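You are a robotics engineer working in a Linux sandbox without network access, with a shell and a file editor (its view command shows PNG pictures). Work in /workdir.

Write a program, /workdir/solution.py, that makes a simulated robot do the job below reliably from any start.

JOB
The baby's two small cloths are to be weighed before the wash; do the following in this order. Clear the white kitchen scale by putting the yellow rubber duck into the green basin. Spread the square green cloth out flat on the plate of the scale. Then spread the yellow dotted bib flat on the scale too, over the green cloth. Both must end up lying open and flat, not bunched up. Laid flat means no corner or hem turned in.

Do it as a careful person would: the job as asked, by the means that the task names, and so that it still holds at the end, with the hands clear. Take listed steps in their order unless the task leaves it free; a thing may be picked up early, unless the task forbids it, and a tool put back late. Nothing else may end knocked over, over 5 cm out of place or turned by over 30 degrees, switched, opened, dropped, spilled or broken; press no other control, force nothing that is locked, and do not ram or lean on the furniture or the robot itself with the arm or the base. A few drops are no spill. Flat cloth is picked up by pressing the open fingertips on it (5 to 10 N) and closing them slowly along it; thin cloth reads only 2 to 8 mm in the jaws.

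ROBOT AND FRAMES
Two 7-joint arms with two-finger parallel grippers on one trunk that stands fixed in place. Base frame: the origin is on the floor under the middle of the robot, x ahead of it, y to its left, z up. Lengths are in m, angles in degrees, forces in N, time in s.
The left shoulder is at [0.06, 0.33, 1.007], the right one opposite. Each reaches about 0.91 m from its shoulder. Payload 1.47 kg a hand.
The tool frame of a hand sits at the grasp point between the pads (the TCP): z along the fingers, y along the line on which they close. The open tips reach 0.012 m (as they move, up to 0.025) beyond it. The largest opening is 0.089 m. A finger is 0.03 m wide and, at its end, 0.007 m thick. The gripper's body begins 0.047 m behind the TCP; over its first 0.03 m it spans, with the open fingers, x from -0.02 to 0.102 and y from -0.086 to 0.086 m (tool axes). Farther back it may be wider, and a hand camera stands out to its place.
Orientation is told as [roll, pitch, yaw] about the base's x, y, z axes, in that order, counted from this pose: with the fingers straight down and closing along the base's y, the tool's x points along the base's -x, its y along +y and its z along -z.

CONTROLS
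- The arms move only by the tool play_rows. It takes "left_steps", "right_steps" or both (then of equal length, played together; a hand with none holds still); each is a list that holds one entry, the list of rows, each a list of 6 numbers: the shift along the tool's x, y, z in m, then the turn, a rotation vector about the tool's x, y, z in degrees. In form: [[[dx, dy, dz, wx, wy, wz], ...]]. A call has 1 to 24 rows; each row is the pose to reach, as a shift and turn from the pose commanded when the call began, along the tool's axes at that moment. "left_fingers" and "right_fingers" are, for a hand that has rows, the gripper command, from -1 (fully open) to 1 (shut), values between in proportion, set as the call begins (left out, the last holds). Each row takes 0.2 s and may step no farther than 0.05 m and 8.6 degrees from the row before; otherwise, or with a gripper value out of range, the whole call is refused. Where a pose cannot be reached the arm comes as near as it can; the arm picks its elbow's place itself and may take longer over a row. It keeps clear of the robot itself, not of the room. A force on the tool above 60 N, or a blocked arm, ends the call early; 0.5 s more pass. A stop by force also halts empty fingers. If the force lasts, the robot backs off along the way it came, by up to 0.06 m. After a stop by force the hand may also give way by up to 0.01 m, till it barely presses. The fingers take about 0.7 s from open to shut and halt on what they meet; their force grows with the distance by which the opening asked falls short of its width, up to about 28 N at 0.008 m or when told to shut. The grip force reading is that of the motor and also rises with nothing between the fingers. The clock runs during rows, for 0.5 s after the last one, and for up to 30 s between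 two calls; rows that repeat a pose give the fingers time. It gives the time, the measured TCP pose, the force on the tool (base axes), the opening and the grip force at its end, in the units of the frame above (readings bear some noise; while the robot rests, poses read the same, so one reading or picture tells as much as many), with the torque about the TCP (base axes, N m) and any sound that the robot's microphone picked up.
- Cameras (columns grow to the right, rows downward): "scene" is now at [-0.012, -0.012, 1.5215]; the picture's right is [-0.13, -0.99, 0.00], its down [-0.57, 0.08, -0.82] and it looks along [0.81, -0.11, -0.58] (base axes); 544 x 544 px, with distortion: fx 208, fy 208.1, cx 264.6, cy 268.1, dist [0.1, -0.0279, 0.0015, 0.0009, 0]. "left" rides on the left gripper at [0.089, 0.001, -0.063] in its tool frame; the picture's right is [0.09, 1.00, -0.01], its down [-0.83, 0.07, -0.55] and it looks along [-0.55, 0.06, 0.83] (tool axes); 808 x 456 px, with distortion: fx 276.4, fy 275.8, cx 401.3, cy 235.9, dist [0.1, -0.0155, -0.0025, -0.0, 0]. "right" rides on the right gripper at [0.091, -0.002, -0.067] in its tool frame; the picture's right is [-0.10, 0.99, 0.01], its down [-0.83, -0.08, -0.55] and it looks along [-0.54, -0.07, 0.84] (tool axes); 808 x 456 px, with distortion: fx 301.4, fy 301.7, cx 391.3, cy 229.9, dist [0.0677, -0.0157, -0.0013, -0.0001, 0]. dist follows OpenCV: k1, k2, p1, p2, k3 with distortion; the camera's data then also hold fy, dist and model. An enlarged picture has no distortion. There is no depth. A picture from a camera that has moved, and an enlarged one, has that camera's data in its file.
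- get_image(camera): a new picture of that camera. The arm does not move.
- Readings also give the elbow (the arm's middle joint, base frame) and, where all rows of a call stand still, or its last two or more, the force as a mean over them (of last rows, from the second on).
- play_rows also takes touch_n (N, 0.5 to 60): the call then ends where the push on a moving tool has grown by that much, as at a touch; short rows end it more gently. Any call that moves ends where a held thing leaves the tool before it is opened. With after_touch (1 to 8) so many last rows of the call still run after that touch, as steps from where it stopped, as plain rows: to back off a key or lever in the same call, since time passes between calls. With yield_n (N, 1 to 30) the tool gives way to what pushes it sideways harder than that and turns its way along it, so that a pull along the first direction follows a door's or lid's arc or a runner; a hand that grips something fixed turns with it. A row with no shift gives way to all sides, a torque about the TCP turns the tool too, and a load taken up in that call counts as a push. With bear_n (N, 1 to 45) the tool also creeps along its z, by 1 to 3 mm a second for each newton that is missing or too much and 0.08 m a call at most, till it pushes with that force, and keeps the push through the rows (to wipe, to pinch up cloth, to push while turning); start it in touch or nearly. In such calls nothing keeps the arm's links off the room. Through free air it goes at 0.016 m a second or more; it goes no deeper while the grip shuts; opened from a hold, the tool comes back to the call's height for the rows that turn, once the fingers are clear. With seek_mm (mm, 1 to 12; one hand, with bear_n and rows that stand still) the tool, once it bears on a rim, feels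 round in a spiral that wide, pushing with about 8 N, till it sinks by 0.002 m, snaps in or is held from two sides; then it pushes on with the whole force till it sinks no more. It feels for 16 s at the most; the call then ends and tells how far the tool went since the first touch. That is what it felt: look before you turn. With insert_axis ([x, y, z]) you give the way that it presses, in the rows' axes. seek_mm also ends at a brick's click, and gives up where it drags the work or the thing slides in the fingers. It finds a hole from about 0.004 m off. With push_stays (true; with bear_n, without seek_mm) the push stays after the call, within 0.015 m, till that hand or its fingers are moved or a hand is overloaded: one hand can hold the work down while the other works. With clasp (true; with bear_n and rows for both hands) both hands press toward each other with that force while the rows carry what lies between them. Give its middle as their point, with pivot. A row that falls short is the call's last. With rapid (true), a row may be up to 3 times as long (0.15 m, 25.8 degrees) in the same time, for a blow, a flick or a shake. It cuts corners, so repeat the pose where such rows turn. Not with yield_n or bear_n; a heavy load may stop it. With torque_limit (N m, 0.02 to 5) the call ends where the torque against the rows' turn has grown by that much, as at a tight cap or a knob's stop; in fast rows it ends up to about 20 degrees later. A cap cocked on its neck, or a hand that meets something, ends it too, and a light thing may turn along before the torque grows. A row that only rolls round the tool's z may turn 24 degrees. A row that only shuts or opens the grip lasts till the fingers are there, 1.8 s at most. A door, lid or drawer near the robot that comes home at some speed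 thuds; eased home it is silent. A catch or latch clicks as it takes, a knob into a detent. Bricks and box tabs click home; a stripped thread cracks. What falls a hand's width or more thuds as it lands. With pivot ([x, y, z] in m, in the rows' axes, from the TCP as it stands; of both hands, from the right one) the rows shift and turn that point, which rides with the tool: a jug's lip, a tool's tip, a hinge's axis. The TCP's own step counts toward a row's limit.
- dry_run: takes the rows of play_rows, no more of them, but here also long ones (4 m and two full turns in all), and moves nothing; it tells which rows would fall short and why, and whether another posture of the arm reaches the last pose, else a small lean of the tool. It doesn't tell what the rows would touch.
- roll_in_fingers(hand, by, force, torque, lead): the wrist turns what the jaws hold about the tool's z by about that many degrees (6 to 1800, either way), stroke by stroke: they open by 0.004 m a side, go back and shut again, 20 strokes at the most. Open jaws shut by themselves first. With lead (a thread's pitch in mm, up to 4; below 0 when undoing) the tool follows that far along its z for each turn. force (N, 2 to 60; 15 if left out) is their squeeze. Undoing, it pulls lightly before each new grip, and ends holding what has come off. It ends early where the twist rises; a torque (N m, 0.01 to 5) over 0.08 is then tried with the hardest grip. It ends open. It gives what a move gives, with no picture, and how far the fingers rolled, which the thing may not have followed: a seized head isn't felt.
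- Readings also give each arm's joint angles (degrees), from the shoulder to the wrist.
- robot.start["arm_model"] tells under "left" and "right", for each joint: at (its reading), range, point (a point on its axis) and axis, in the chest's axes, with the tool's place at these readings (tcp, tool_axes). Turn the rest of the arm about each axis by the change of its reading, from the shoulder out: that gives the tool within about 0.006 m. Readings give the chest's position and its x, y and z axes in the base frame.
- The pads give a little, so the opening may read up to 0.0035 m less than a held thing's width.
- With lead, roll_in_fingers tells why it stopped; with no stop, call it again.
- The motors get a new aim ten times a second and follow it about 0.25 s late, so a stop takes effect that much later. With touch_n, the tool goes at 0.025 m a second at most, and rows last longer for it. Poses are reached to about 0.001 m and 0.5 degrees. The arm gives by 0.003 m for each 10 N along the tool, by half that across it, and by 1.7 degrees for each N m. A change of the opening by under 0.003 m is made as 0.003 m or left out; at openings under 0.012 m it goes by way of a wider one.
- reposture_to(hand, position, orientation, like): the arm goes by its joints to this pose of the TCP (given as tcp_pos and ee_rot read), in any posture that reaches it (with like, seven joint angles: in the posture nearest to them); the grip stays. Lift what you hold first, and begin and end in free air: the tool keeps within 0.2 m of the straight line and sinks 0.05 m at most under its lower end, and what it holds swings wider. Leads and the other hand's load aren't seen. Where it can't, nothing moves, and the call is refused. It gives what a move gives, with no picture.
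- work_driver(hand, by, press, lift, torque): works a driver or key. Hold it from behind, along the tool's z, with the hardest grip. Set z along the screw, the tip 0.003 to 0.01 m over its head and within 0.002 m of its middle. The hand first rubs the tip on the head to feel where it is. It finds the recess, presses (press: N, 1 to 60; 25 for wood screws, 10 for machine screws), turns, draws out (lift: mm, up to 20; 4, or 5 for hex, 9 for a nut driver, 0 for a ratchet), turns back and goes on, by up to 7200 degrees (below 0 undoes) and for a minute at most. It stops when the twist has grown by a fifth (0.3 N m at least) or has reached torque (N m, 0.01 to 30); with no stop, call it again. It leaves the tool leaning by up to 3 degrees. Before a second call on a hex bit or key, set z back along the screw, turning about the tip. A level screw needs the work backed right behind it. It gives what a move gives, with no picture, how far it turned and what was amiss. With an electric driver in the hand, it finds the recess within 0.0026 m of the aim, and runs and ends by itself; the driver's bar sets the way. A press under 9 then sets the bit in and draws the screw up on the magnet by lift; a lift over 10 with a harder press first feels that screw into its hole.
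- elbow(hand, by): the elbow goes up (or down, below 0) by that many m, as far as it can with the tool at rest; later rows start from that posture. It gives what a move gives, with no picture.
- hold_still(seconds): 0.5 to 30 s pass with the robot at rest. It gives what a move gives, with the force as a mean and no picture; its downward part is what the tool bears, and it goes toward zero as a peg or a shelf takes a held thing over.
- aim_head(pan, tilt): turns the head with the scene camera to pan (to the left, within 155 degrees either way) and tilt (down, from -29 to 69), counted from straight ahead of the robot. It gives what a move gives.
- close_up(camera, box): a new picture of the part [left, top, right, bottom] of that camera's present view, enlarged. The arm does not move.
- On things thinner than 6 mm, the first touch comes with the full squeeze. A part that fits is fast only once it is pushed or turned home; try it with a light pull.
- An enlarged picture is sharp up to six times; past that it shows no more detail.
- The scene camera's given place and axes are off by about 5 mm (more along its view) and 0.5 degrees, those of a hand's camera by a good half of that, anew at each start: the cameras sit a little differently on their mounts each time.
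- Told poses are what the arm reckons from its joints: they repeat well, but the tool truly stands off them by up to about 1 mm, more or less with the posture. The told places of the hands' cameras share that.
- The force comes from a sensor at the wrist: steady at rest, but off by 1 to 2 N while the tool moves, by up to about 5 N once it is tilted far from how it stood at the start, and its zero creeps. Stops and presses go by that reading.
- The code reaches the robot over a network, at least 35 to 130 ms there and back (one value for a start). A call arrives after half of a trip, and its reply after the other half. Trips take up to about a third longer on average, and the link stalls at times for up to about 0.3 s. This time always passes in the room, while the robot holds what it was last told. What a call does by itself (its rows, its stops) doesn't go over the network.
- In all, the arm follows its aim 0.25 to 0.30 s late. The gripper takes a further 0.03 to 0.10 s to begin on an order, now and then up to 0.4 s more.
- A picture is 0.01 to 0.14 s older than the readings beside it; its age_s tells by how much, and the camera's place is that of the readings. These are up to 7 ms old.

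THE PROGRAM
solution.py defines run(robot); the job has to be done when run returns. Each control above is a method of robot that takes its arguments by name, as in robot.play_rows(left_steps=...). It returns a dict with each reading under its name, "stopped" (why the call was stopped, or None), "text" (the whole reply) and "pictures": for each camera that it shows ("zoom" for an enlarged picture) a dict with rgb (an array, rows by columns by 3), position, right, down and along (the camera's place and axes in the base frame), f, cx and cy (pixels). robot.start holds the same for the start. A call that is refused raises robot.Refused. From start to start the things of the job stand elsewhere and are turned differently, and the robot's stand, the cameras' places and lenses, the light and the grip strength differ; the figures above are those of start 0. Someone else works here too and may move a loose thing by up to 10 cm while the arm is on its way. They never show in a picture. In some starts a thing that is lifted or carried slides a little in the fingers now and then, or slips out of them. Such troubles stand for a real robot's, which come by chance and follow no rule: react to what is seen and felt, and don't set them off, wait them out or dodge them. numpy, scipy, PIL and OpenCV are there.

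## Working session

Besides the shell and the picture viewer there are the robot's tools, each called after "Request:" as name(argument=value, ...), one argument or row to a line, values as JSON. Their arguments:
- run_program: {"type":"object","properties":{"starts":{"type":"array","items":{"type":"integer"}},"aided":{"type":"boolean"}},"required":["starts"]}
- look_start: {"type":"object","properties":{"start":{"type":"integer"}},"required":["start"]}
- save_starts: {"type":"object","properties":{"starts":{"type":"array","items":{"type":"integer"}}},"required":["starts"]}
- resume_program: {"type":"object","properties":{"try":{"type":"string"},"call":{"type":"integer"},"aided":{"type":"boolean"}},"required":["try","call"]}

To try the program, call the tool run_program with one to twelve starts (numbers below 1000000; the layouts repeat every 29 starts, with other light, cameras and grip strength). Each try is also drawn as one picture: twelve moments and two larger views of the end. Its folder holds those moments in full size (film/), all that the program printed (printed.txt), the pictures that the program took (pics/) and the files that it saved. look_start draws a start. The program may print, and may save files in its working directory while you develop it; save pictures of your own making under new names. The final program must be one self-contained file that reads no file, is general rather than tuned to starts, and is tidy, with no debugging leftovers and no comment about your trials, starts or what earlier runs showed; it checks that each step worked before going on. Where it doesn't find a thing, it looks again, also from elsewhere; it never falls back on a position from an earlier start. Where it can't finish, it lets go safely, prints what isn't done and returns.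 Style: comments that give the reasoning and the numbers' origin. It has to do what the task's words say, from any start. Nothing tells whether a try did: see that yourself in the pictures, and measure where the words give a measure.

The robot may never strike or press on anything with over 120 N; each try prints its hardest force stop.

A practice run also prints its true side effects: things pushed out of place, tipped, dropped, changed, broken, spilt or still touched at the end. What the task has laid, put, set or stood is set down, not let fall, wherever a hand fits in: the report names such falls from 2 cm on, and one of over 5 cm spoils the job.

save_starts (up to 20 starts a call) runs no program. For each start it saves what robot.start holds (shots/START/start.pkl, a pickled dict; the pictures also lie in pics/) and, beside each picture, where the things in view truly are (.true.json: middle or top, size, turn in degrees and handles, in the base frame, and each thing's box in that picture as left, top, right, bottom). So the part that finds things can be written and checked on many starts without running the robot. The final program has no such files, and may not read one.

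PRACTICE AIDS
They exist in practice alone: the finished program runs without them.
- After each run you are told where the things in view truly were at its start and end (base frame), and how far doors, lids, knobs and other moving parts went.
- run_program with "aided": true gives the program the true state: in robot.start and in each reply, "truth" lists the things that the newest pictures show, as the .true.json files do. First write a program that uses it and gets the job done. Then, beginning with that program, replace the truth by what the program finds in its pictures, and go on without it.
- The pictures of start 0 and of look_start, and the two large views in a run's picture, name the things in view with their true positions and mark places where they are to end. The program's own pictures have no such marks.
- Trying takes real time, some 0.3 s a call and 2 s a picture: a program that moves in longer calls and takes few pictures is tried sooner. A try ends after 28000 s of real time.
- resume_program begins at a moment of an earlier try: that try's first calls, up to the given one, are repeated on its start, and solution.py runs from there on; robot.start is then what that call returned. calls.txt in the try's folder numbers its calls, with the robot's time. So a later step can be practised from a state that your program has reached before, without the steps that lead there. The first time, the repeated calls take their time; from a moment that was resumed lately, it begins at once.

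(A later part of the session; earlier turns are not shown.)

View /workdir/w/m_scene.png

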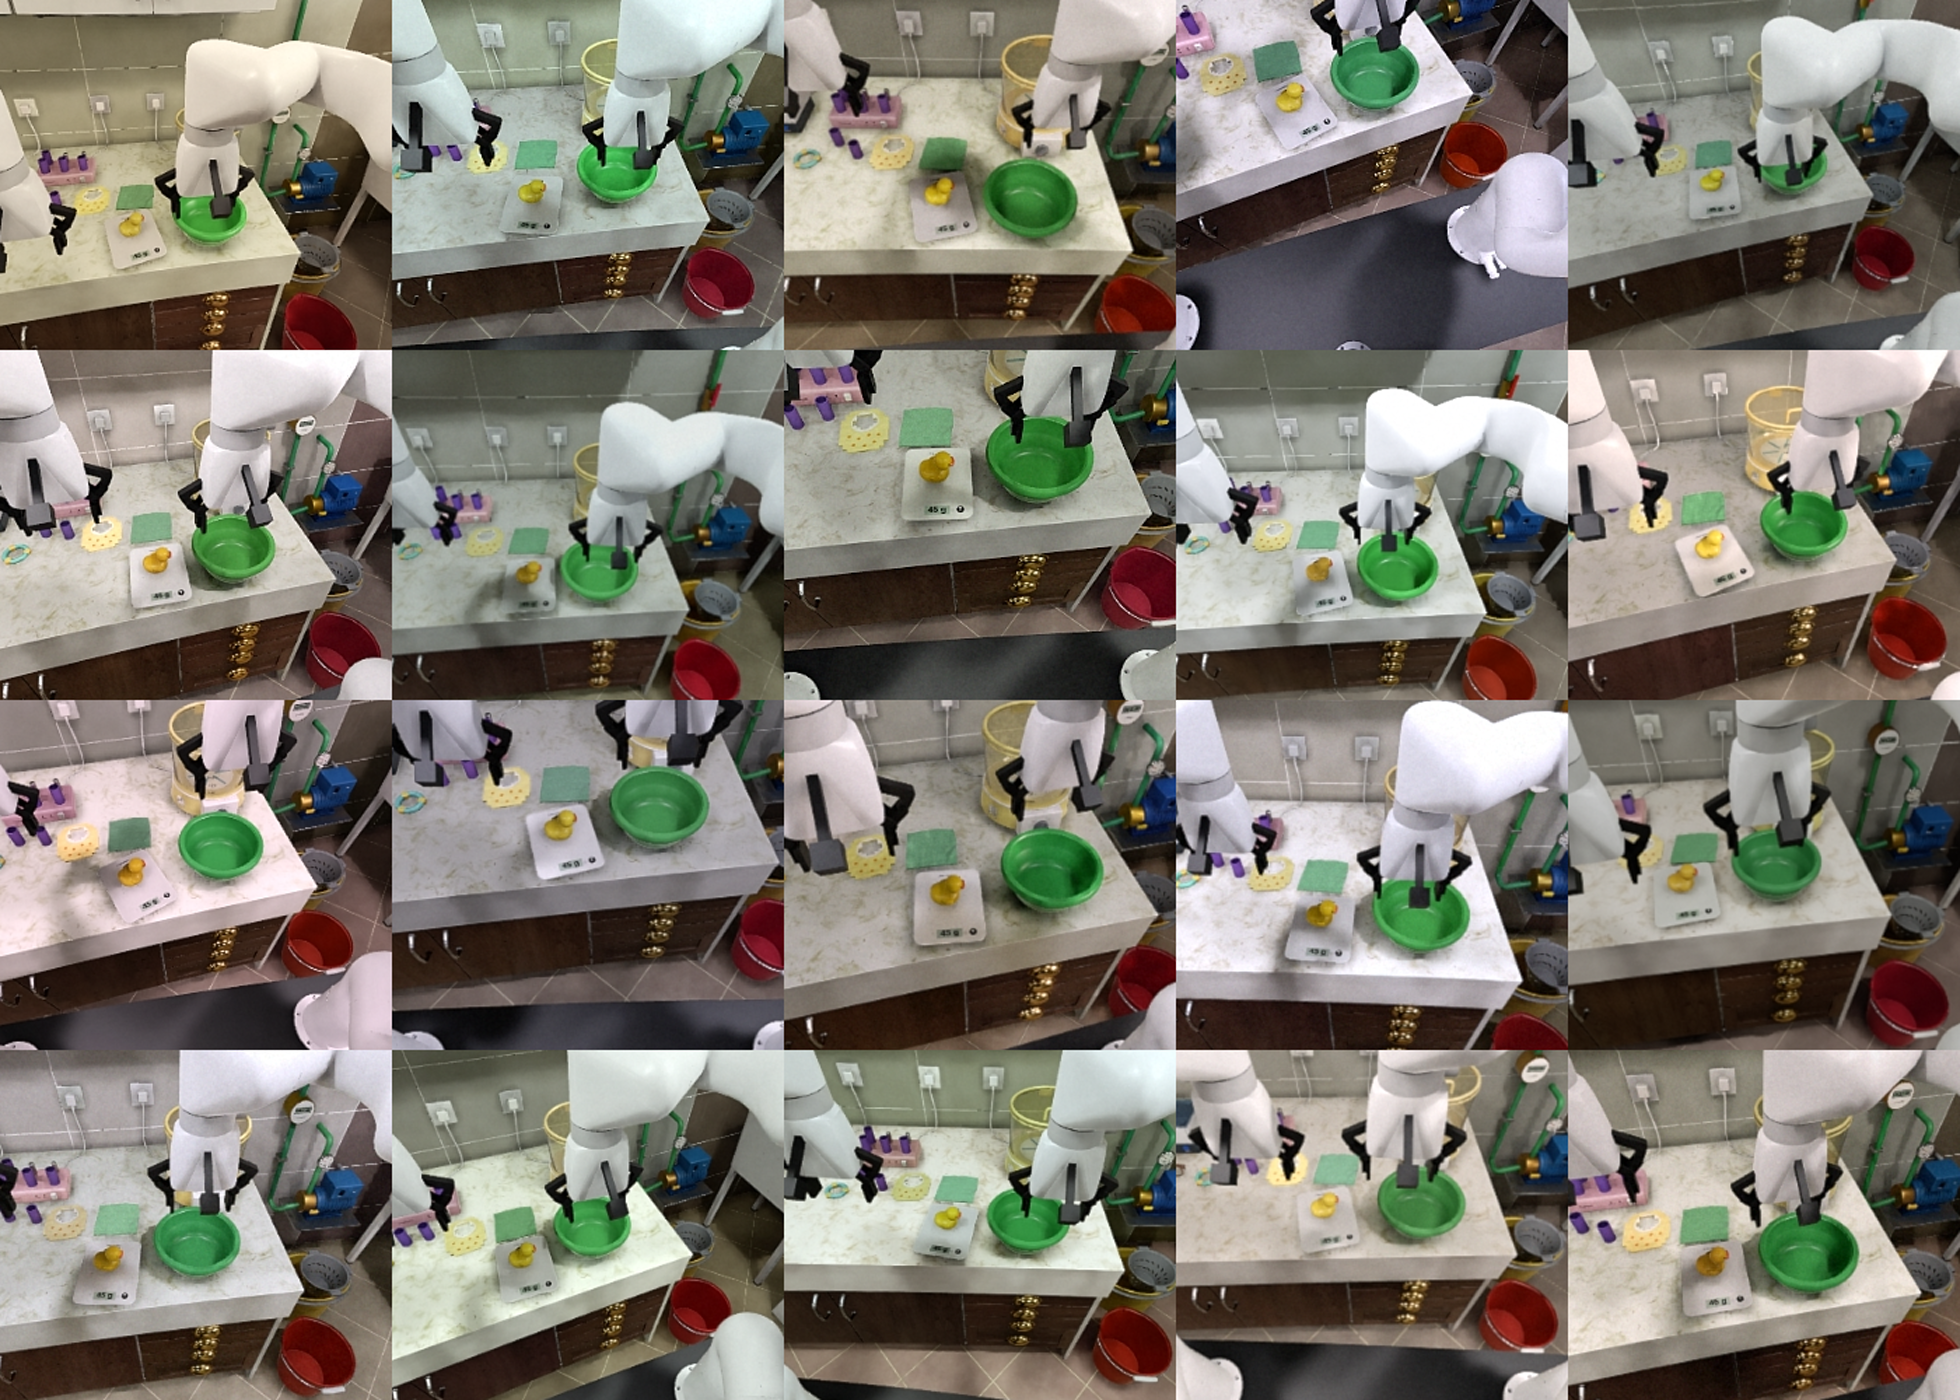

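View /workdir/w/m_left0.png

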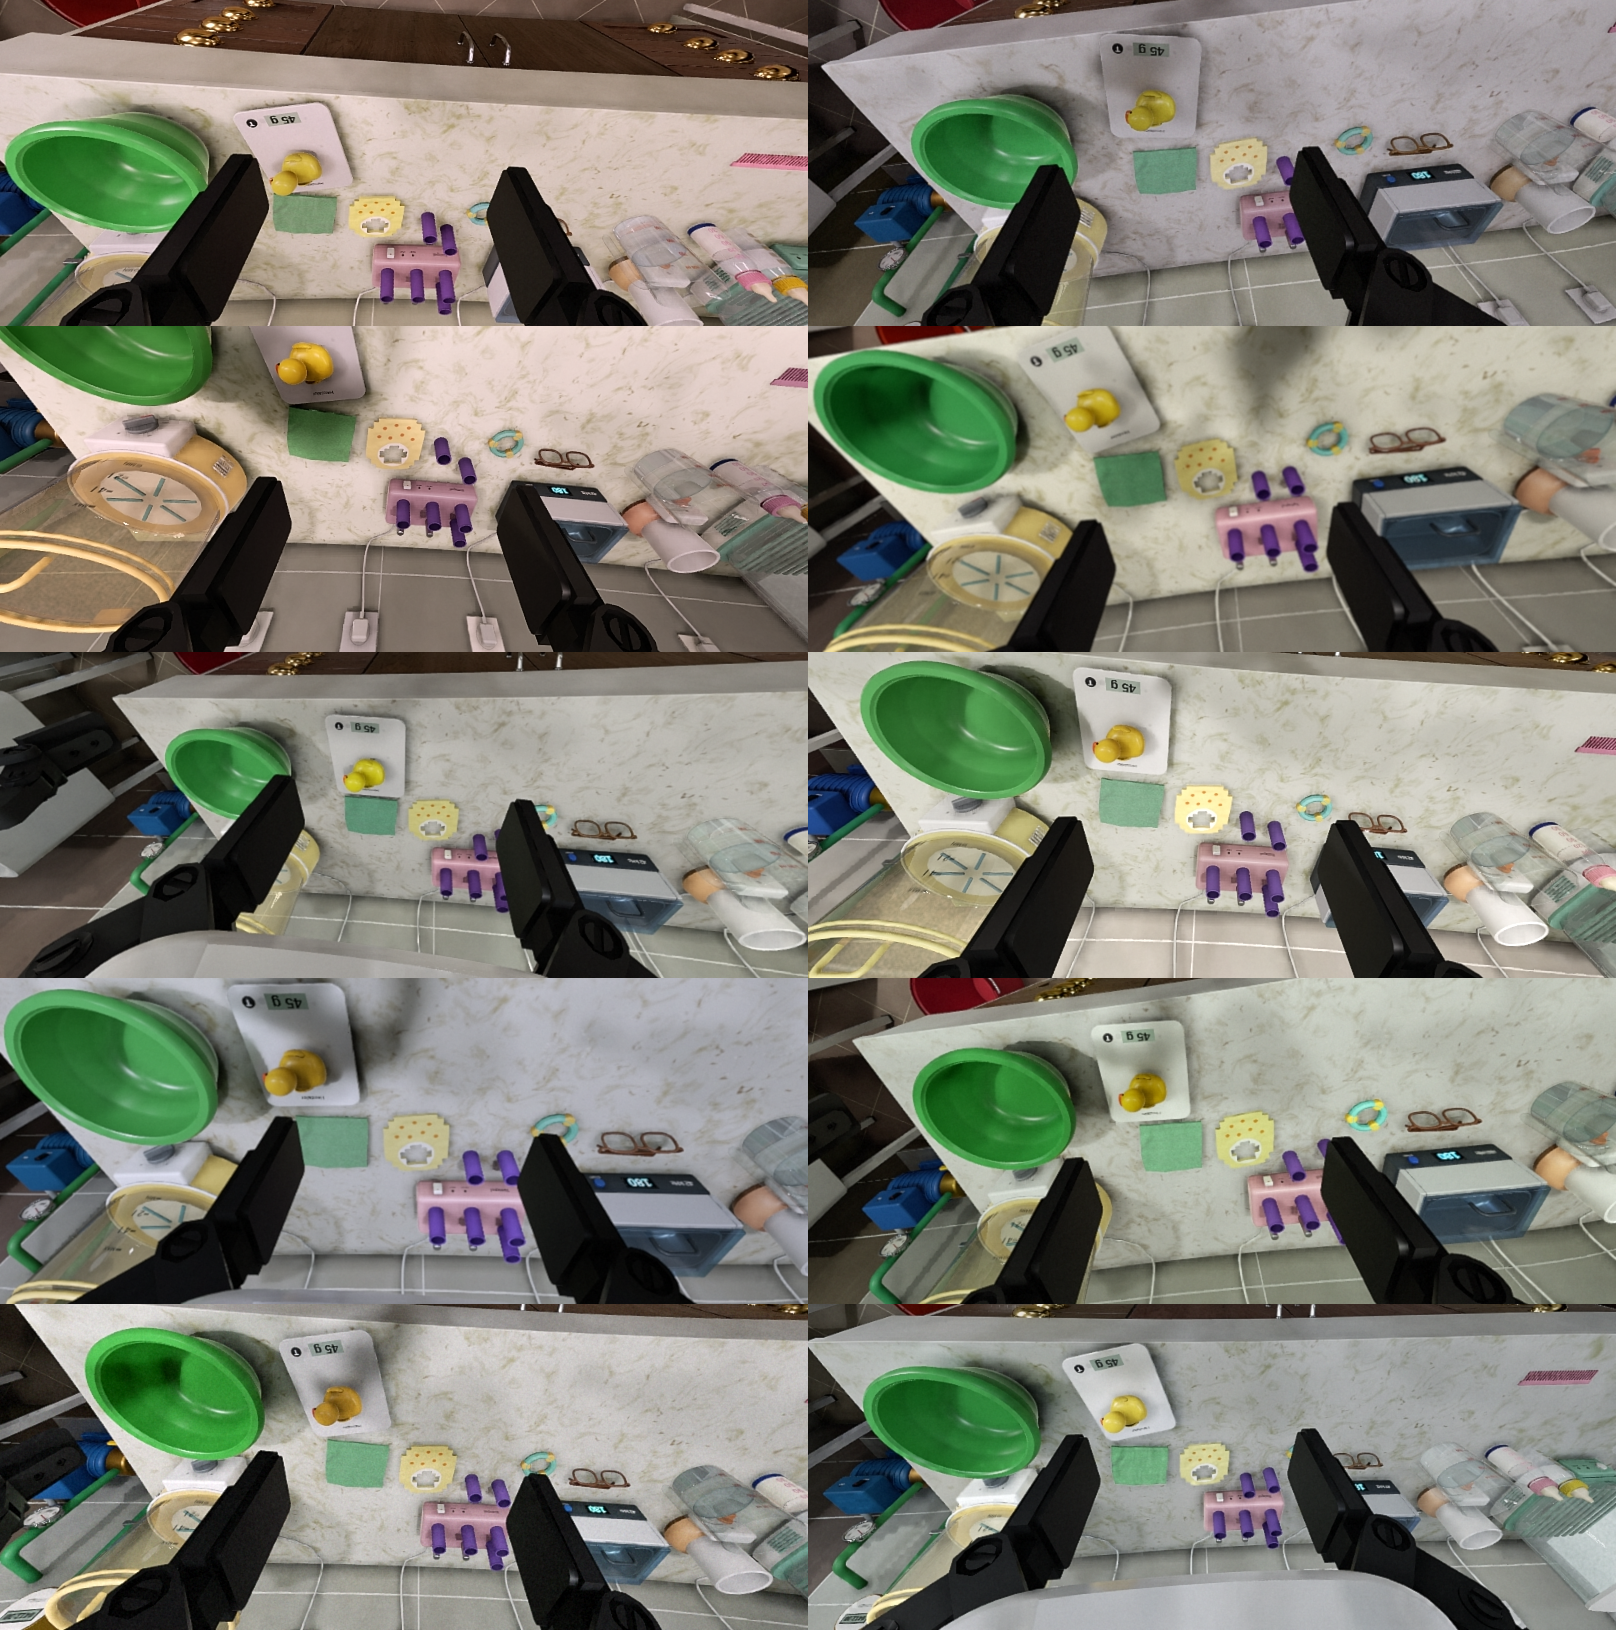

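```bash
cd /workdir; cat > w/lib.py <<'E'
import numpy as np, cv2, json, pickle
from scipy.spatial.transform import Rotation as Rot
np.set_printoptions(precision=4, suppress=True, linewidth=160)
DOWN = np.diag([-1.0, 1.0, -1.0])
UP = np.array([0, 0, 1.0])
def rot(axis, deg): return Rot.from_euler(axis, deg, degrees=True).as_matrix()
def ori(yaw=0, lean=0, roll=0):
    """lean>0: fingers point away from the camera side"""
    return rot('z', yaw) @ rot('y', -lean) @ rot('x', roll) @ DOWN
def unit(deg): return np.array([np.cos(np.radians(deg)), np.sin(np.radians(deg)), 0.0])
def jaw(w): return float(np.clip(1 - 2 * w / 0.089, -1, 1))
class Bot:
    def __init__(s, robot):
        s.r = robot; s.last = robot.start; s.T = {}; s.n = 0
        s.note(robot.start)
    def note(s, rep):
        if 'left_tcp_pos' in rep: s.last = rep
        t = rep.get('truth')
        if t:
            if isinstance(t, dict): t = t.get('things', [])
            for x in t: s.T[x['name']] = x
        return rep
    def pose(s, h):
        return np.array(s.last[h + '_tcp_pos']), rot('xyz', s.last[h + '_ee_rot']) @ DOWN
    def rows(s, h, way, step=0.04, turn=8):
        p0, R0 = s.pose(h); p, R = p0, R0; out = []
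        for q, Q in way:
            q = np.array(q, float); Q = R if Q is None else Q
            w = Rot.from_matrix(R.T @ Q).as_rotvec()
            n = int(max(1, np.ceil(np.linalg.norm(q - p) / step), np.ceil(np.degrees(np.linalg.norm(w)) / turn)))
            for k in range(1, n + 1):
                out.append((p + (q - p) * k / n, R @ Rot.from_rotvec(w * k / n).as_matrix()))
            p, R = q, Q
        return out
    def path(s, h, way, step=0.04, turn=8, fingers=None, hold=0, **kw):
        P = s.rows(h, way, step, turn); P += [P[-1]] * hold
        p0, R0 = s.pose(h)
        for i in range(0, len(P), 24):
            ch = P[i:i + 24]
            rows = [[*map(float, R0.T @ (q - p0)), *map(float, Rot.from_matrix(R0.T @ Q).as_rotvec(degrees=True))] for q, Q in ch]
            a = {h + '_steps': [rows]}
            if fingers is not None: a[h + '_fingers'] = fingers
            rep = s.note(s.r.play_rows(**a, **kw))
            if rep['stopped']: print('  stopped:', rep['stopped']); break
            p0, R0 = ch[-1]
        return rep
    def go(s, h, p, R=None, **kw): return s.path(h, [(p, R)], **kw)
    def by(s, h, d, **kw): return s.go(h, s.pose(h)[0] + np.array(d), **kw)
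    def still(s, h, n=1, fingers=None, **kw):
        a = {h + '_steps': [[[0] * 6] * n]}
        if fingers is not None: a[h + '_fingers'] = fingers
        return s.note(s.r.play_rows(**a, **kw))
    def st(s, h, tag=''):
        l = s.last
        print(f"{tag:12s} t={l['time']} p={l[h+'_tcp_pos']} r={l[h+'_ee_rot']} F={l[h+'_force']} w={l[h+'_grip_width']} gf={l[h+'_grip_force']}")
    def img(s, c):
        return s.note(s.r.get_image(camera=c))['pictures'][c]
    def zoom(s, c, box):
        return s.note(s.r.close_up(camera=c, box=[int(v) for v in box]))['pictures']['zoom']
    def show(s, n):
        t = s.T[n]; print('   ', n, {k: t[k] for k in t if k not in ('name', 'box', 'corners')})
def project(pic, P):
    P = np.asarray(P, float); d = P - pic['position']
    z = d @ pic['along']; x = d @ pic['right'] / z; y = d @ pic['down'] / z
    k1, k2, p1, p2, k3 = pic.get('dist', np.zeros(5)); r2 = x * x + y * y
    g = 1 + k1 * r2 + k2 * r2 ** 2 + k3 * r2 ** 3
    u = x * g + 2 * p1 * x * y + p2 * (r2 + 2 * x * x); v = y * g + p1 * (r2 + 2 * y * y) + 2 * p2 * x * y
    return np.stack([pic['f'] * u + pic['cx'], pic.get('fy', pic['f']) * v + pic['cy']], -1)
E
cat > w/e1.py <<'E'
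def run(robot):
    b = Bot(robot); T = b.T
    print(type(robot.start['truth']), list(T))
    d = T['rubber duck']; ba = T['drip basin']; pan = T['kitchen scale pan']
    h = 'right'
    for f in (-0.5, 0, 0.3, 0.5, 0.7, 0.9, 1, -1):
        r = b.still(h, 1, f); b.st(h, f'f={f}')
    print(r['text'], list(r), list(r['pictures']))
    c = np.array(d['centre']); yaw = d['yaw'] + 180
    b.go('left', [0.40, 0.33, 1.08], ori(0))
    R = ori(yaw)
    p = c - 0.005 * unit(d['yaw'])
    b.go(h, p + 0.13 * UP, R); b.st(h, 'above'); print(b.last['right_joint angles'])
    b.img(h); b.img('scene')
    p[2] = d['foot_top_z'][0] + 0.028
    b.go(h, p, R, step=0.02); b.st(h, 'down')
    b.img(h)
    b.still(h, 2, 1); b.st(h, 'grip')
    b.img(h)
    b.by(h, [0, 0, 0.11]); b.st(h, 'lift')
    q = np.array(ba['centre']); q[2] = b.pose(h)[0][2]
    b.go(h, q, R); b.st(h, 'over');print(b.last['right_joint angles'])
    b.img(h); b.img('scene')
    q[2] = ba['foot_top_z'][0] + 0.02
    r=b.go(h, q, R, step=0.01, touch_n=3); b.st(h, 'set'); print(r['text'])
    b.img('scene')
    b.still(h, 2, -1); b.by(h, [0, 0, 0.2]); b.go(h, [0.35, -0.25, 1.05], ori(0))
    h = 'left'
    for n in ('wiping cloth', 'baby bib'):
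        c = np.array(T[n]['centre'])
        b.go(h, c + [0.0, 0, 0.12], ori(0, -15)); b.st(h, 'look')
        b.img(h)
    b.go(h, np.array(pan['top']) + [0.0, 0, 0.12], ori(0, -15)); b.img(h)
    pic = b.img('scene'); u = project(pic, pan['top'])
    z = b.zoom('scene', [u[0] - 60, u[1] - 80, u[0] + 60, u[1] + 40]); print({k: (v if k != 'rgb' else v.shape) for k, v in z.items()})
E
cat w/lib.py w/e1.py > solution.py
```

```text
(no output)
```

Request:
run_program(
  starts=[3],
  aided=true,
)

```text
start 3: the program ran to its end; ended at 35 s after 34 calls; force stops 0; side effects: none; picture: runs/002_start3/film.png
truly, at the start (base frame, m): rubber duck middle [0.504, -0.004, 0.801], turned -74.0 degrees; drip basin middle [0.502, -0.23, 0.796], turned 11.0 degrees; wiping cloth middle [0.684, 0.01, 0.753], its own corners [[0.618, 0.075, 0.753], [0.621, -0.052, 0.753], [0.747, -0.053, 0.755], [0.744, 0.073, 0.753]], 100% lying open; kitchen scale pan top [0.504, -0.004, 0.767], turned -74.0 degrees; baby bib middle [0.671, 0.167, 0.753], its own corners [[0.605, 0.21, 0.753], [0.621, 0.112, 0.753], [0.74, 0.125, 0.753], [0.724, 0.222, 0.753]], 100% lying open; kitchen scale tare button middle [0.426, -0.08, 0.768], slid to -0.0 (shut 0.0, open 0.002); kitchen scale middle [0.488, -0.008, 0.758], turned -74.0 degrees
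truly, at the end (base frame, m): rubber duck middle [0.504, -0.004, 0.801], turned -74.0 degrees; drip basin middle [0.502, -0.23, 0.796], turned 11.0 degrees; wiping cloth middle [0.684, 0.01, 0.753], its own corners [[0.618, 0.075, 0.753], [0.621, -0.052, 0.753], [0.747, -0.053, 0.755], [0.744, 0.073, 0.753]], 100% lying open; kitchen scale pan top [0.504, -0.004, 0.767], turned -74.0 degrees; baby bib middle [0.671, 0.167, 0.753], its own corners [[0.605, 0.21, 0.753], [0.621, 0.112, 0.753], [0.74, 0.125, 0.753], [0.724, 0.222, 0.753]], 100% lying open; kitchen scale middle [0.488, -0.008, 0.758], turned -74.0 degrees; kitchen scale tare button middle [0.426, -0.08, 0.768], slid to -0.0 (shut 0.0, open 0.002); baby clothes washer timer middle [0.693, -0.284, 0.787], turned to 0.0 degrees (shut 0.0, open 270.0); heated roller middle [0.701, 0.274, 0.778], turned -84.0 degrees; roller heater switch middle [0.767, 0.216, 0.779], turned to -0.0 degrees (shut 0.0, open 18.0); heated roller middle [0.807, 0.215, 0.829], turned -84.0 degrees; heated roller middle [0.695, 0.338, 0.778], turned -84.0 degrees; heated roller middle [0.8, 0.284, 0.829], turned -84.0 degrees; baby clothes washer middle [0.839, -0.269, 0.869], turned -84.0 degrees; top right drawer unit drawer middle [0.618, -0.24, 0.54], slid to 0.0 (shut 0.0, open 0.457); baby clothes washer lid middle [0.836, -0.269, 0.99], turned to -0.0 degrees (shut 0.0, open 100.0)
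truly, parts that move: kitchen scale tare button slides from 0 (shut) to 2 (open) mm: -0 at the start, -0 to -0 on the way, -0 at the end; baby clothes washer timer turns from 0 (shut) to 270 (open) degrees: 0 at the start, 0 to 0 on the way, 0 at the end; baby clothes washer lid turns from 0 (shut) to 100 (open) degrees: -0 at the start, -0 to -0 on the way, -0 at the end; roller heater switch turns from 0 (shut) to 18 (open) degrees: -0 at the start, -0 to -0 on the way, -0 at the end; top right drawer unit drawer slides from 0 (shut) to 457 (open) mm: 0 at the start, 0 to 0 on the way, 0 at the end
_ee_rot', 'left_force', 'left_mean force', 'left_moment', 'left_grip_width', 'left_grip_force', 'left_joint angles', 'left_elbow', 'right_tcp_pos', 'right_ee_rot', 'right_force', 'right_mean force', 'right_moment', 'right_grip_width', 'right_grip_force', 'right_joint angles', 'right_elbow', "right joints allow a turn about the tool's z of", 'chest position', 'chest axes', 'head pan, tilt', 'truth', 'pictures'] []
above        t=13.7 p=[0.4666, -0.0379, 0.9693] r=[0.2, 0.0, 79.5] F=[-0.1, 0.1, 0.0] w=0.0888 gf=0.0
[164.0, -97.3, -52.0, 102.3, -89.2, 128.6, -175.3]
down         t=14.8 p=[0.4669, -0.0386, 0.9669] r=[0.1, 0.1, 79.5] F=[-0.1, -0.2, 0.2] w=0.0888 gf=0.1
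grip         t=16.6 p=[0.4671, -0.0386, 0.967] r=[0.2, 0.1, 79.4] F=[-0.1, -0.1, 0.2] w=0.0 gf=22.5
lift         t=18.0 p=[0.4642, -0.0383, 1.0642] r=[0.3, 0.2, 78.9] F=[0.1, -0.3, 0.1] w=0.0 gf=22.4
over         t=18.9 p=[0.464, -0.0416, 1.0643] r=[0.2, 0.2, 79.0] F=[0.0, 0.0, 0.1] w=0.0 gf=22.8
[175.1, -90.4, -38.8, 89.3, -91.2, 141.3, -175.3]
set          t=21.5 p=[0.4618, -0.0531, 1.0456] r=[0.6, 0.1, 79.9] F=[0.2, 0.0, 0.3] w=0.0 gf=22.8
time: 21.5
left_tcp_pos: [0.3998, 0.3296, 1.0799]
left_ee_rot: [0.0, 0.0, 0.1]
left_force: [0.1, -0.1, -0.2]
left_moment: [0.02, 0.01, 0.0]
left_grip_width: 0.0888
left_grip_force: 0.1
left_joint angles: [78.3, -53.0, -47.4, 120.9, -36.4, 98.9, -141.4]
left_elbow: [0.0548, 0.5461, 1.212]
right_tcp_pos: [0.4618, -0.0531, 1.0456]
right_ee_rot: [0.6, 0.1, 79.9]
right_force: [0.2, 0.0, 0.3]
right_moment: [0.0, 0.01, 0.01]
right_grip_width: 0.0
right_grip_force: 22.8
right_joint angles: [173.9, -95.1, -37.4, 93.9, -92.2, 142.8, -175.4]
right_elbow: [0.3568, -0.33, 1.0231]
right hand out of reach, approached as far as the arm can: row 2 (row 2: joint 1, 7 at its end (1 is at the shoulder); short by 0.008 m and 1.0 degrees)
right joints allow a turn about the tool's z of: [350.0, 0.0]
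chest position: [0.0, -0.0, 1.007]
chest axes: [[1.0, 0.0, 0.0], [0.0, 1.0, 0.0], [0.0, 0.0, 1.0]]
head pan, tilt: [-15.7, 61.4]
look         t=31.3 p=[0.6503, 0.0472, 0.896] r=[0.2, 13.3, 0.0] F=[-0.1, 0.6, 0.0] w=0.0888 gf=0.0
look         t=33.0 p=[0.6708, 0.1659, 0.873] r=[-0.3, 15.1, -0.1] F=[-0.2, 0.0, 0.3] w=0.0888 gf=0.1
{'position': array([-0.0378, -0.0181,  1.4848]), 'right': array([-0.2707, -0.9627,  0.    ]), 'down': array([-0.8454,  0.2377, -0.4784]), 'along': array([ 0.4605, -0.1295, -0.8782]), 'f': 1062.7, 'cx': 463.8, 'cy': 496.4, 'age_s': 0.039, 'rgb': (544, 544, 3)}
```

```bash
cd /workdir; head -30 runs/002_start3/printed.txt | cut -c1-200; ls runs/002_start3 runs/002_start3/pics; head -5 runs/002_start3/calls.txt | cut -c1-200
sed -i "s/yaw = d\['yaw'\] + 180/yaw = d['yaw']/; /for f in (-0.5/,+2d" w/e1.py
python3 - <<'E'
s=open('/workdir/w/e1.py').read()
s=s.replace("    c = np.array(d['centre']);","""    r=robot.dry_run(right_steps=[[[-0.1,0,0,0,0,0],[-0.7,0,0,0,0,0]]]); print(r)
    r=robot.dry_run(right_steps=[[[-0.1,0,0,0,0,0],[-0.1,0,0.1,0,0,0]]]); print(r)
    c = np.array(d['centre']);""").replace("print(r['text'])","print(r['stopped'])").replace("ori(0, -15)","ori(0, 0)")
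open('/workdir/w/e1.py','w').write(s)
E
cat w/lib.py w/e1.py > solution.py
```

```text
<class 'list'> ['rubber duck', 'drip basin', 'wiping cloth', 'kitchen scale pan', 'baby bib', 'kitchen scale tare button', 'kitchen scale']
f=-0.5       t=1.0 p=[0.3594, -0.1551, 1.0857] r=[-0.1, -0.1, 0.0] F=[0.0, 0.1, 0.0] w=0.0667 gf=0.1
f=0          t=2.1 p=[0.3594, -0.1551, 1.0857] r=[-0.1, -0.1, 0.0] F=[0.0, 0.0, 0.0] w=0.0439 gf=0.0
f=0.3        t=3.2 p=[0.3594, -0.1552, 1.0857] r=[-0.1, -0.1, 0.0] F=[0.0, 0.0, 0.0] w=0.0308 gf=0.1
f=0.5        t=4.2 p=[0.3594, -0.1551, 1.0857] r=[-0.1, -0.1, 0.1] F=[0.0, 0.0, -0.1] w=0.0221 gf=0.0
f=0.7        t=5.3 p=[0.3594, -0.1551, 1.0857] r=[-0.1, -0.1, 0.0] F=[0.1, 0.0, 0.0] w=0.0129 gf=0.0
f=0.9        t=6.3 p=[0.3594, -0.1551, 1.0857] r=[-0.1, -0.1, 0.0] F=[0.0, -0.1, 0.0] w=0.0039 gf=0.1
f=1          t=7.4 p=[0.3594, -0.1551, 1.0857] r=[-0.1, -0.1, 0.1] F=[-0.1, 0.0, 0.1] w=0.0 gf=22.6
f=-1         t=9.1 p=[0.3594, -0.1551, 1.0857] r=[-0.1, -0.1, 0.0] F=[0.1, 0.0, 0.0] w=0.0888 gf=0.2
time: 9.1
left_tcp_pos: [0.4216, 0.1916, 1.146]
left_ee_rot: [0.0, 0.0, 0.1]
left_force: [0.0, 0.0, 0.1]
left_mean force: [-0.01, 0.03, 0.01]
left_moment: [0.0, -0.01, 0.0]
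left_grip_width: 0.0888
left_grip_force: 0.0
left_joint angles: [94.9, -32.1, -51.0, 102.3, -24.6, 98.4, -135.2]
left_elbow: [0.112, 0.454, 1.273]
right_tcp_pos: [0.3594, -0.1551, 1.0857]
right_ee_rot: [-0.1, -0.1, 0.0]
right_force: [0.1, 0.0, 0.0]
right_mean force: [0.02, -0.04, 0.02]
right_moment: [0.0, 0.02, 0.0]
right_grip_width: 0.0888
right_grip_force: 0.2
right_joint angles: [57.7, -27.7, -20.8, 121.7, -9.6, 84.5, -139.9]
right_elbow: [0.0258, -0.4179, 1.289]
right joints allow a turn about the tool's z of: [360.0, -100.0]
chest position: [0.0, -0.0, 1.007]
runs/002_start3:
calls.txt
film
film.png
pics
printed.txt
solution.py

runs/002_start3/pics:
000_left.json
000_left.png
000_right.json
000_right.png
000_scene.json
000_scene.png
013_right.json
013_right.png
014_scene.json
014_scene.png
016_right.json
016_right.png
018_right.json
018_right.png
021_right.json
021_right.png
023_scene.json
023_scene.png
026_scene.json
026_scene.png
032_left.json
032_left.png
035_left.json
035_left.png
037_left.json
037_left.png
038_scene.json
038_scene.png
039_zoom.json
039_zoom.png
1 1.0 s play_rows
2 2.1 s play_rows
3 3.2 s play_rows
4 4.2 s play_rows
5 5.3 s play_rows
```

Request:
run_program(
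  starts=[3],
  aided=true,
)

```text
start 3: the program ran to its end; ended at 33 s after 27 calls; force stops 0; side effects: none; picture: runs/003_start3/film.png
truly, at the start (base frame, m): rubber duck middle [0.504, -0.004, 0.801], turned -74.0 degrees; drip basin middle [0.502, -0.23, 0.796], turned 11.0 degrees; wiping cloth middle [0.684, 0.01, 0.753], its own corners [[0.618, 0.075, 0.753], [0.621, -0.052, 0.753], [0.747, -0.053, 0.755], [0.744, 0.073, 0.753]], 100% lying open; kitchen scale pan top [0.504, -0.004, 0.767], turned -74.0 degrees; baby bib middle [0.671, 0.167, 0.753], its own corners [[0.605, 0.21, 0.753], [0.621, 0.112, 0.753], [0.74, 0.125, 0.753], [0.724, 0.222, 0.753]], 100% lying open; kitchen scale tare button middle [0.426, -0.08, 0.768], slid to -0.0 (shut 0.0, open 0.002); kitchen scale middle [0.488, -0.008, 0.758], turned -74.0 degrees
truly, at the end (base frame, m): rubber duck middle [0.504, -0.235, 0.789], turned -73.0 degrees; drip basin middle [0.502, -0.23, 0.796], turned 11.0 degrees; wiping cloth middle [0.684, 0.01, 0.753], its own corners [[0.618, 0.075, 0.753], [0.621, -0.052, 0.753], [0.747, -0.053, 0.755], [0.744, 0.073, 0.753]], 100% lying open; kitchen scale pan top [0.504, -0.004, 0.767], turned -74.0 degrees; baby bib middle [0.671, 0.167, 0.753], its own corners [[0.605, 0.21, 0.753], [0.621, 0.112, 0.753], [0.74, 0.125, 0.753], [0.724, 0.222, 0.753]], 100% lying open; kitchen scale middle [0.488, -0.008, 0.758], turned -74.0 degrees; kitchen scale tare button middle [0.426, -0.08, 0.768], slid to -0.0 (shut 0.0, open 0.002); baby clothes washer timer middle [0.693, -0.284, 0.787], turned to 0.0 degrees (shut 0.0, open 270.0); heated roller middle [0.701, 0.274, 0.778], turned -84.0 degrees; roller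 heater switch middle [0.767, 0.216, 0.779], turned to -0.0 degrees (shut 0.0, open 18.0); heated roller middle [0.807, 0.215, 0.829], turned -84.0 degrees; heated roller middle [0.695, 0.338, 0.778], turned -84.0 degrees; heated roller middle [0.8, 0.284, 0.829], turned -84.0 degrees; baby clothes washer middle [0.839, -0.269, 0.869], turned -84.0 degrees; top right drawer unit drawer middle [0.618, -0.24, 0.54], slid to 0.0 (shut 0.0, open 0.457); baby clothes washer lid middle [0.836, -0.269, 0.99], turned to -0.0 degrees (shut 0.0, open 100.0)
truly, parts that move: kitchen scale tare button slides from 0 (shut) to 2 (open) mm: -0 at the start, -0 to -0 on the way, -0 at the end; baby clothes washer timer turns from 0 (shut) to 270 (open) degrees: 0 at the start, 0 to 0 on the way, 0 at the end; roller heater switch turns from 0 (shut) to 18 (open) degrees: -0 at the start, -0 to -0 on the way, -0 at the end; baby clothes washer lid turns from 0 (shut) to 100 (open) degrees: -0 at the start, -0 to -0 on the way, -0 at the end; top right drawer unit drawer slides from 0 (shut) to 457 (open) mm: 0 at the start, 0 to 0 on the way, 0 at the end; second right drawer unit drawer slides from 0 (shut) to 457 (open) mm: 0 at the start, 0 to 0 on the way, 0 at the end
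[[0.744, 0.073, 0.753], [0.618, 0.075, 0.753], [0.621, -0.052, 0.753], [0.747, -0.053, 0.755]], 'top_z': 0.756, 'own_corners': [[0.618, 0.075, 0.753], [0.621, -0.052, 0.753], [0.747, -0.053, 0.755], [0.744, 0.073, 0.753]], 'lies_open': 1.0}, {'name': 'kitchen scale pan', 'top': [0.504, -0.004, 0.767], 'size': [0.135, 0.129], 'yaw': -74.0}, {'name': 'baby bib', 'centre': [0.671, 0.167, 0.753], 'corners': [[0.74, 0.125, 0.753], [0.735, 0.215, 0.753], [0.605, 0.21, 0.753], [0.621, 0.112, 0.753]], 'top_z': 0.754, 'own_corners': [[0.605, 0.21, 0.753], [0.621, 0.112, 0.753], [0.74, 0.125, 0.753], [0.724, 0.222, 0.753]], 'lies_open': 1.0}, {'name': 'kitchen scale tare button', 'centre': [0.426, -0.08, 0.768], 'handles': [[0.426, -0.08, 0.769]], 'moves': 'slides', 'axis': [0.0, 0.0, -1.0], 'now': -0.0, 'shut_open': [0.0, 0.002]}, {'name': 'kitchen scale', 'centre': [0.488, -0.008, 0.758], 'size': [0.157, 0.203, 0.017], 'yaw': -74.0, 'tilt': 0, 'foot_top_z': [0.75, 0.767]}], 'pictures': {}}
above        t=4.5 p=[0.5021, 0.0008, 0.9299] r=[-0.3, -0.2, -73.8] F=[-0.2, 0.0, -0.3] w=0.0888 gf=0.0
[53.2, 18.5, -18.7, 100.4, 6.5, 62.5, -73.8]
down         t=6.8 p=[0.5034, 0.0013, 0.796] r=[0.2, 0.3, -74.2] F=[0.5, 0.2, 0.4] w=0.0888 gf=0.0
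grip         t=8.4 p=[0.5035, 0.0015, 0.7961] r=[0.4, 0.3, -74.1] F=[0.1, 0.0, 0.2] w=0.0623 gf=27.9
lift         t=9.9 p=[0.5035, 0.0013, 0.9055] r=[0.4, 0.3, -74.2] F=[0.0, 0.0, -0.3] w=0.0623 gf=27.2
over         t=11.8 p=[0.5016, -0.2295, 0.9062] r=[-0.3, -0.3, -74.1] F=[0.0, 0.2, -0.3] w=0.0623 gf=27.6
[38.5, 1.2, -25.6, 126.1, 0.3, 53.0, -93.3]
  stopped: stopped in row 14 (right hand): the force on the tool changed by as much as was asked; the commanded pose now lies on the row's line, as far along as the tool got
set          t=18.0 p=[0.5033, -0.23, 0.7832] r=[-0.1, 0.1, -74.1] F=[0.0, -0.1, -0.3] w=0.0623 gf=28.0
stopped in row 14 (right hand): the force on the tool changed by as much as was asked; the commanded pose now lies on the row's line, as far along as the tool got
look         t=28.2 p=[0.6837, 0.0096, 0.8735] r=[0.0, 0.0, 0.1] F=[0.1, 0.1, 0.2] w=0.0888 gf=0.1
look         t=30.5 p=[0.6714, 0.1659, 0.8719] r=[0.0, 0.1, -0.1] F=[0.0, -0.1, -0.5] w=0.0888 gf=0.1
{'position': array([-0.0378, -0.0181,  1.4848]), 'right': array([-0.2707, -0.9627,  0.    ]), 'down': array([-0.8454,  0.2377, -0.4784]), 'along': array([ 0.4605, -0.1295, -0.8782]), 'f': 1062.7, 'cx': 463.8, 'cy': 496.4, 'age_s': 0.034, 'rgb': (544, 544, 3)}
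```

```bash
cd /workdir; head -3 runs/003_start3/printed.txt | cut -c1-700; ls runs/003_start3/pics | grep png | tr '\n' ' '; cat > w/mont.py <<'E'
import sys,cv2,numpy as np,glob,os
# usage: mont.py out cols width files...
out,cols,W=sys.argv[1],int(sys.argv[2]),int(sys.argv[3])
ims=[]
for f in sys.argv[4:]:
    i=cv2.imread(f); i=cv2.resize(i,(W,int(i.shape[0]*W/i.shape[1])),interpolation=cv2.INTER_AREA if W<i.shape[1] else cv2.INTER_CUBIC)
    t=f.split('/'); t=(t[1][:3]+' ' if t[0]=='runs' else '')+t[-1][:-4]
    cv2.putText(i,t,(4,14),0,0.45,(0,0,0),3);cv2.putText(i,t,(4,14),0,0.45,(0,255,255),1); ims.append(i)
rows=[]
for k in range(0,len(ims),cols):
    r=ims[k:k+cols];H=max(i.shape[0] for i in r)
    r=[np.pad(i,((0,H-i.shape[0]),(0,0),(0,0))) for i in r]+[np.zeros((H,W,3),np.uint8)]*(cols-len(r))
    rows.append(np.hstack(r))
cv2.imwrite(out,np.vstack(rows))
E
python3 w/mont.py w/o.png 3 600 $(ls runs/003_start3/pics/*_{right,left}.png | grep -v 000_) runs/003_start3/pics/*zoom.png
```

```text
<class 'list'> ['rubber duck', 'drip basin', 'wiping cloth', 'kitchen scale pan', 'baby bib', 'kitchen scale tare button', 'kitchen scale']
{'stopped': None, 'text': 'right hand would fall short: row 2 (row 2: the arm is stretched; short by 0.387 m and 0.0 degrees; no clear posture reaches the last pose from here)', 'right hand would fall short': 'row 2 (row 2: the arm is stretched; short by 0.387 m and 0.0 degrees; no clear posture reaches the last pose from here)', 'truth': [{'name': 'rubber duck', 'centre': [0.504, -0.004, 0.801], 'size': [0.08, 0.063, 0.07], 'yaw': -74.0, 'tilt': 0, 'foot_top_z': [0.767, 0.836]}, {'name': 'drip basin', 'centre': [0.502, -0.23, 0.796], 'size': [0.231, 0.231, 0.092], 'yaw': 11.0, 'tilt': 0, 'foot_top_z': [0.75, 0.842]}, {'name': 'wiping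 cloth', 'centre': [0.684, 0.01, 0.753], 'corners': [[0.74
{'stopped': None, 'text': 'every row is in reach', 'every row is in reach': '', 'truth': [{'name': 'rubber duck', 'centre': [0.504, -0.004, 0.801], 'size': [0.08, 0.063, 0.07], 'yaw': -74.0, 'tilt': 0, 'foot_top_z': [0.767, 0.836]}, {'name': 'drip basin', 'centre': [0.502, -0.23, 0.796], 'size': [0.231, 0.231, 0.092], 'yaw': 11.0, 'tilt': 0, 'foot_top_z': [0.75, 0.842]}, {'name': 'wiping cloth', 'centre': [0.684, 0.01, 0.753], 'corners': [[0.744, 0.073, 0.753], [0.618, 0.075, 0.753], [0.621, -0.052, 0.753], [0.747, -0.053, 0.755]], 'top_z': 0.756, 'own_corners': [[0.618, 0.075, 0.753], [0.621, -0.052, 0.753], [0.747, -0.053, 0.755], [0.744, 0.073, 0.753]], 'lies_open': 1.0}, {'name': 'kitche
000_left.png 000_right.png 000_scene.png 005_right.png 006_scene.png 008_right.png 010_right.png 014_right.png 015_scene.png 018_scene.png 024_left.png 027_left.png 029_left.png 030_scene.png 031_zoom.png 
```

View /workdir/w/o.png

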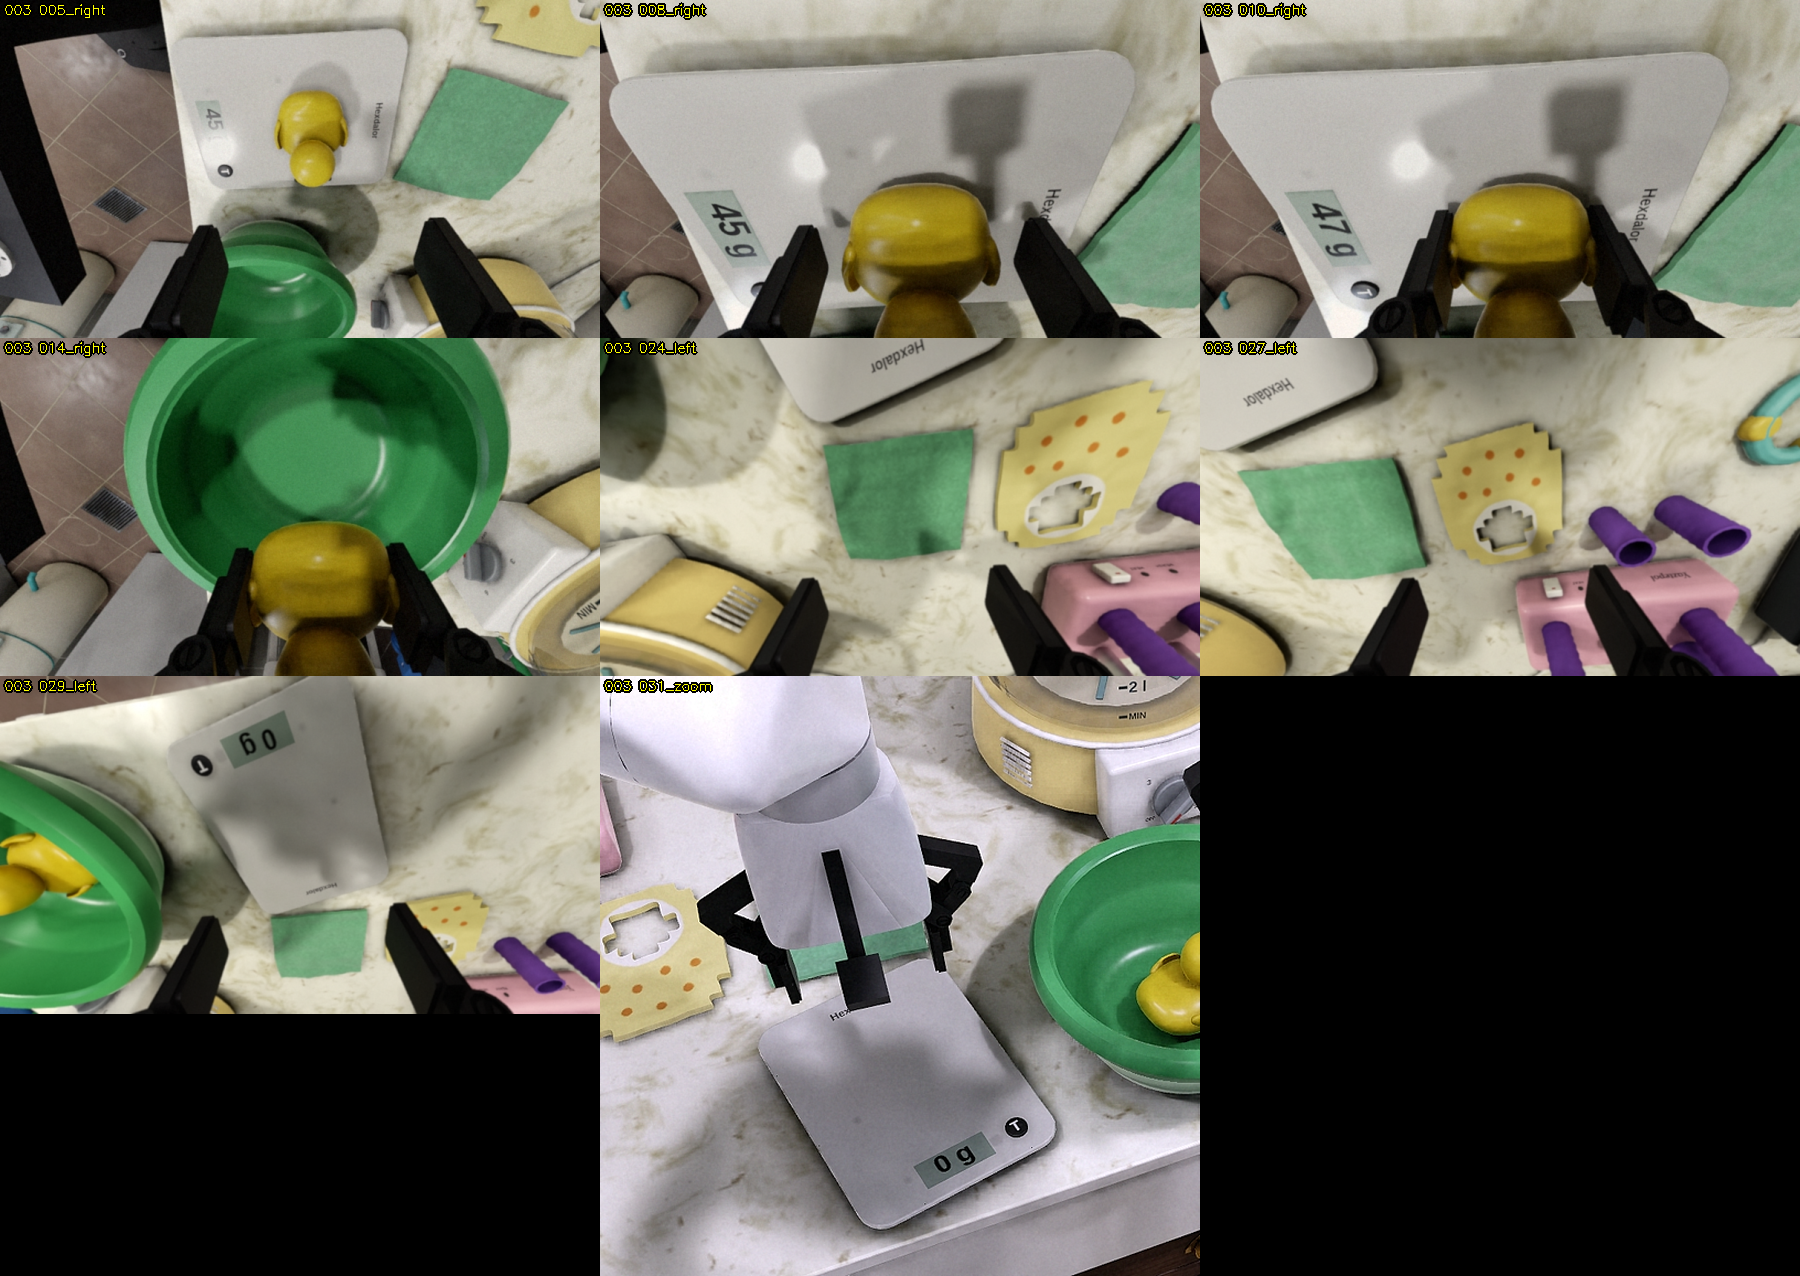

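```bash
cd /workdir; cat >> w/lib.py <<'E'
def zoom_at(b, P, half=40):
    if not hasattr(b, 'sc'): b.sc = b.r.start['pictures'].get('scene') or b.img('scene')
    u = project(b.sc, P)
    return b.zoom('scene', [u[0] - half, u[1] - half, u[0] + half, u[1] + half])
def side(b, cam, P, half=110):
    pic = b.img(cam); return pic
E
cat > w/e2.py <<'E'
def run(robot):
    b = Bot(robot); b.sc=b.img('scene'); T = b.T
    pan = T['kitchen scale pan']; n='wiping cloth'
    c = np.array(T[n]['centre']); h='left'
    b.go('right',[0.40,-0.10,0.88],ori(25,35))
    b.go(h, c + [0,0,0.04], ori(0), fingers=jaw(0.04)); b.st(h,'above')
    b.go(h, c + [0,0,0.0], ori(0), step=0.004, touch_n=3); b.st(h,'touch')
    b.still(h,4,bear_n=7); b.st(h,'bear')
    for w in (0.032,0.024,0.016,0.008,0):
        b.still(h,2,jaw(w),bear_n=7); b.st(h,f'w{w}')
    b.img(h); b.show(n)
    for k in range(3):
        b.by(h,[0,0,0.03],step=0.01); b.st(h,'lift'); b.img(h); b.show(n)
    p=np.array(pan['top']); R=ori(pan['yaw']+90)
    b.go(h,p+[0,0,0.10],R,step=0.02); b.img('right'); b.show(n)
    for z in (0.07,0.05,0.035):
        b.go(h,p+[0,0,z],R,step=0.005); b.img('right'); b.show(n)
    b.go(h,p,R,step=0.004,touch_n=2); b.st(h,'touch'); b.img('right')
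    for w in (0.015,0.03,0.045):
        b.still(h,2,jaw(w),bear_n=3); b.st(h,f'w{w}')
    b.img('right')
    b.by(h,[0,0,0.08],step=0.02); b.img(h); b.show(n)
E
cat w/lib.py w/e2.py > solution.py; tail -8 runs/003_start3/calls.txt
```

```text
20 28.2 s play_rows
21 28.3 s get_image
22 30.5 s play_rows
23 30.7 s get_image
24 32.5 s play_rows
25 32.6 s get_image
26 32.8 s get_image
27 32.9 s close_up
```

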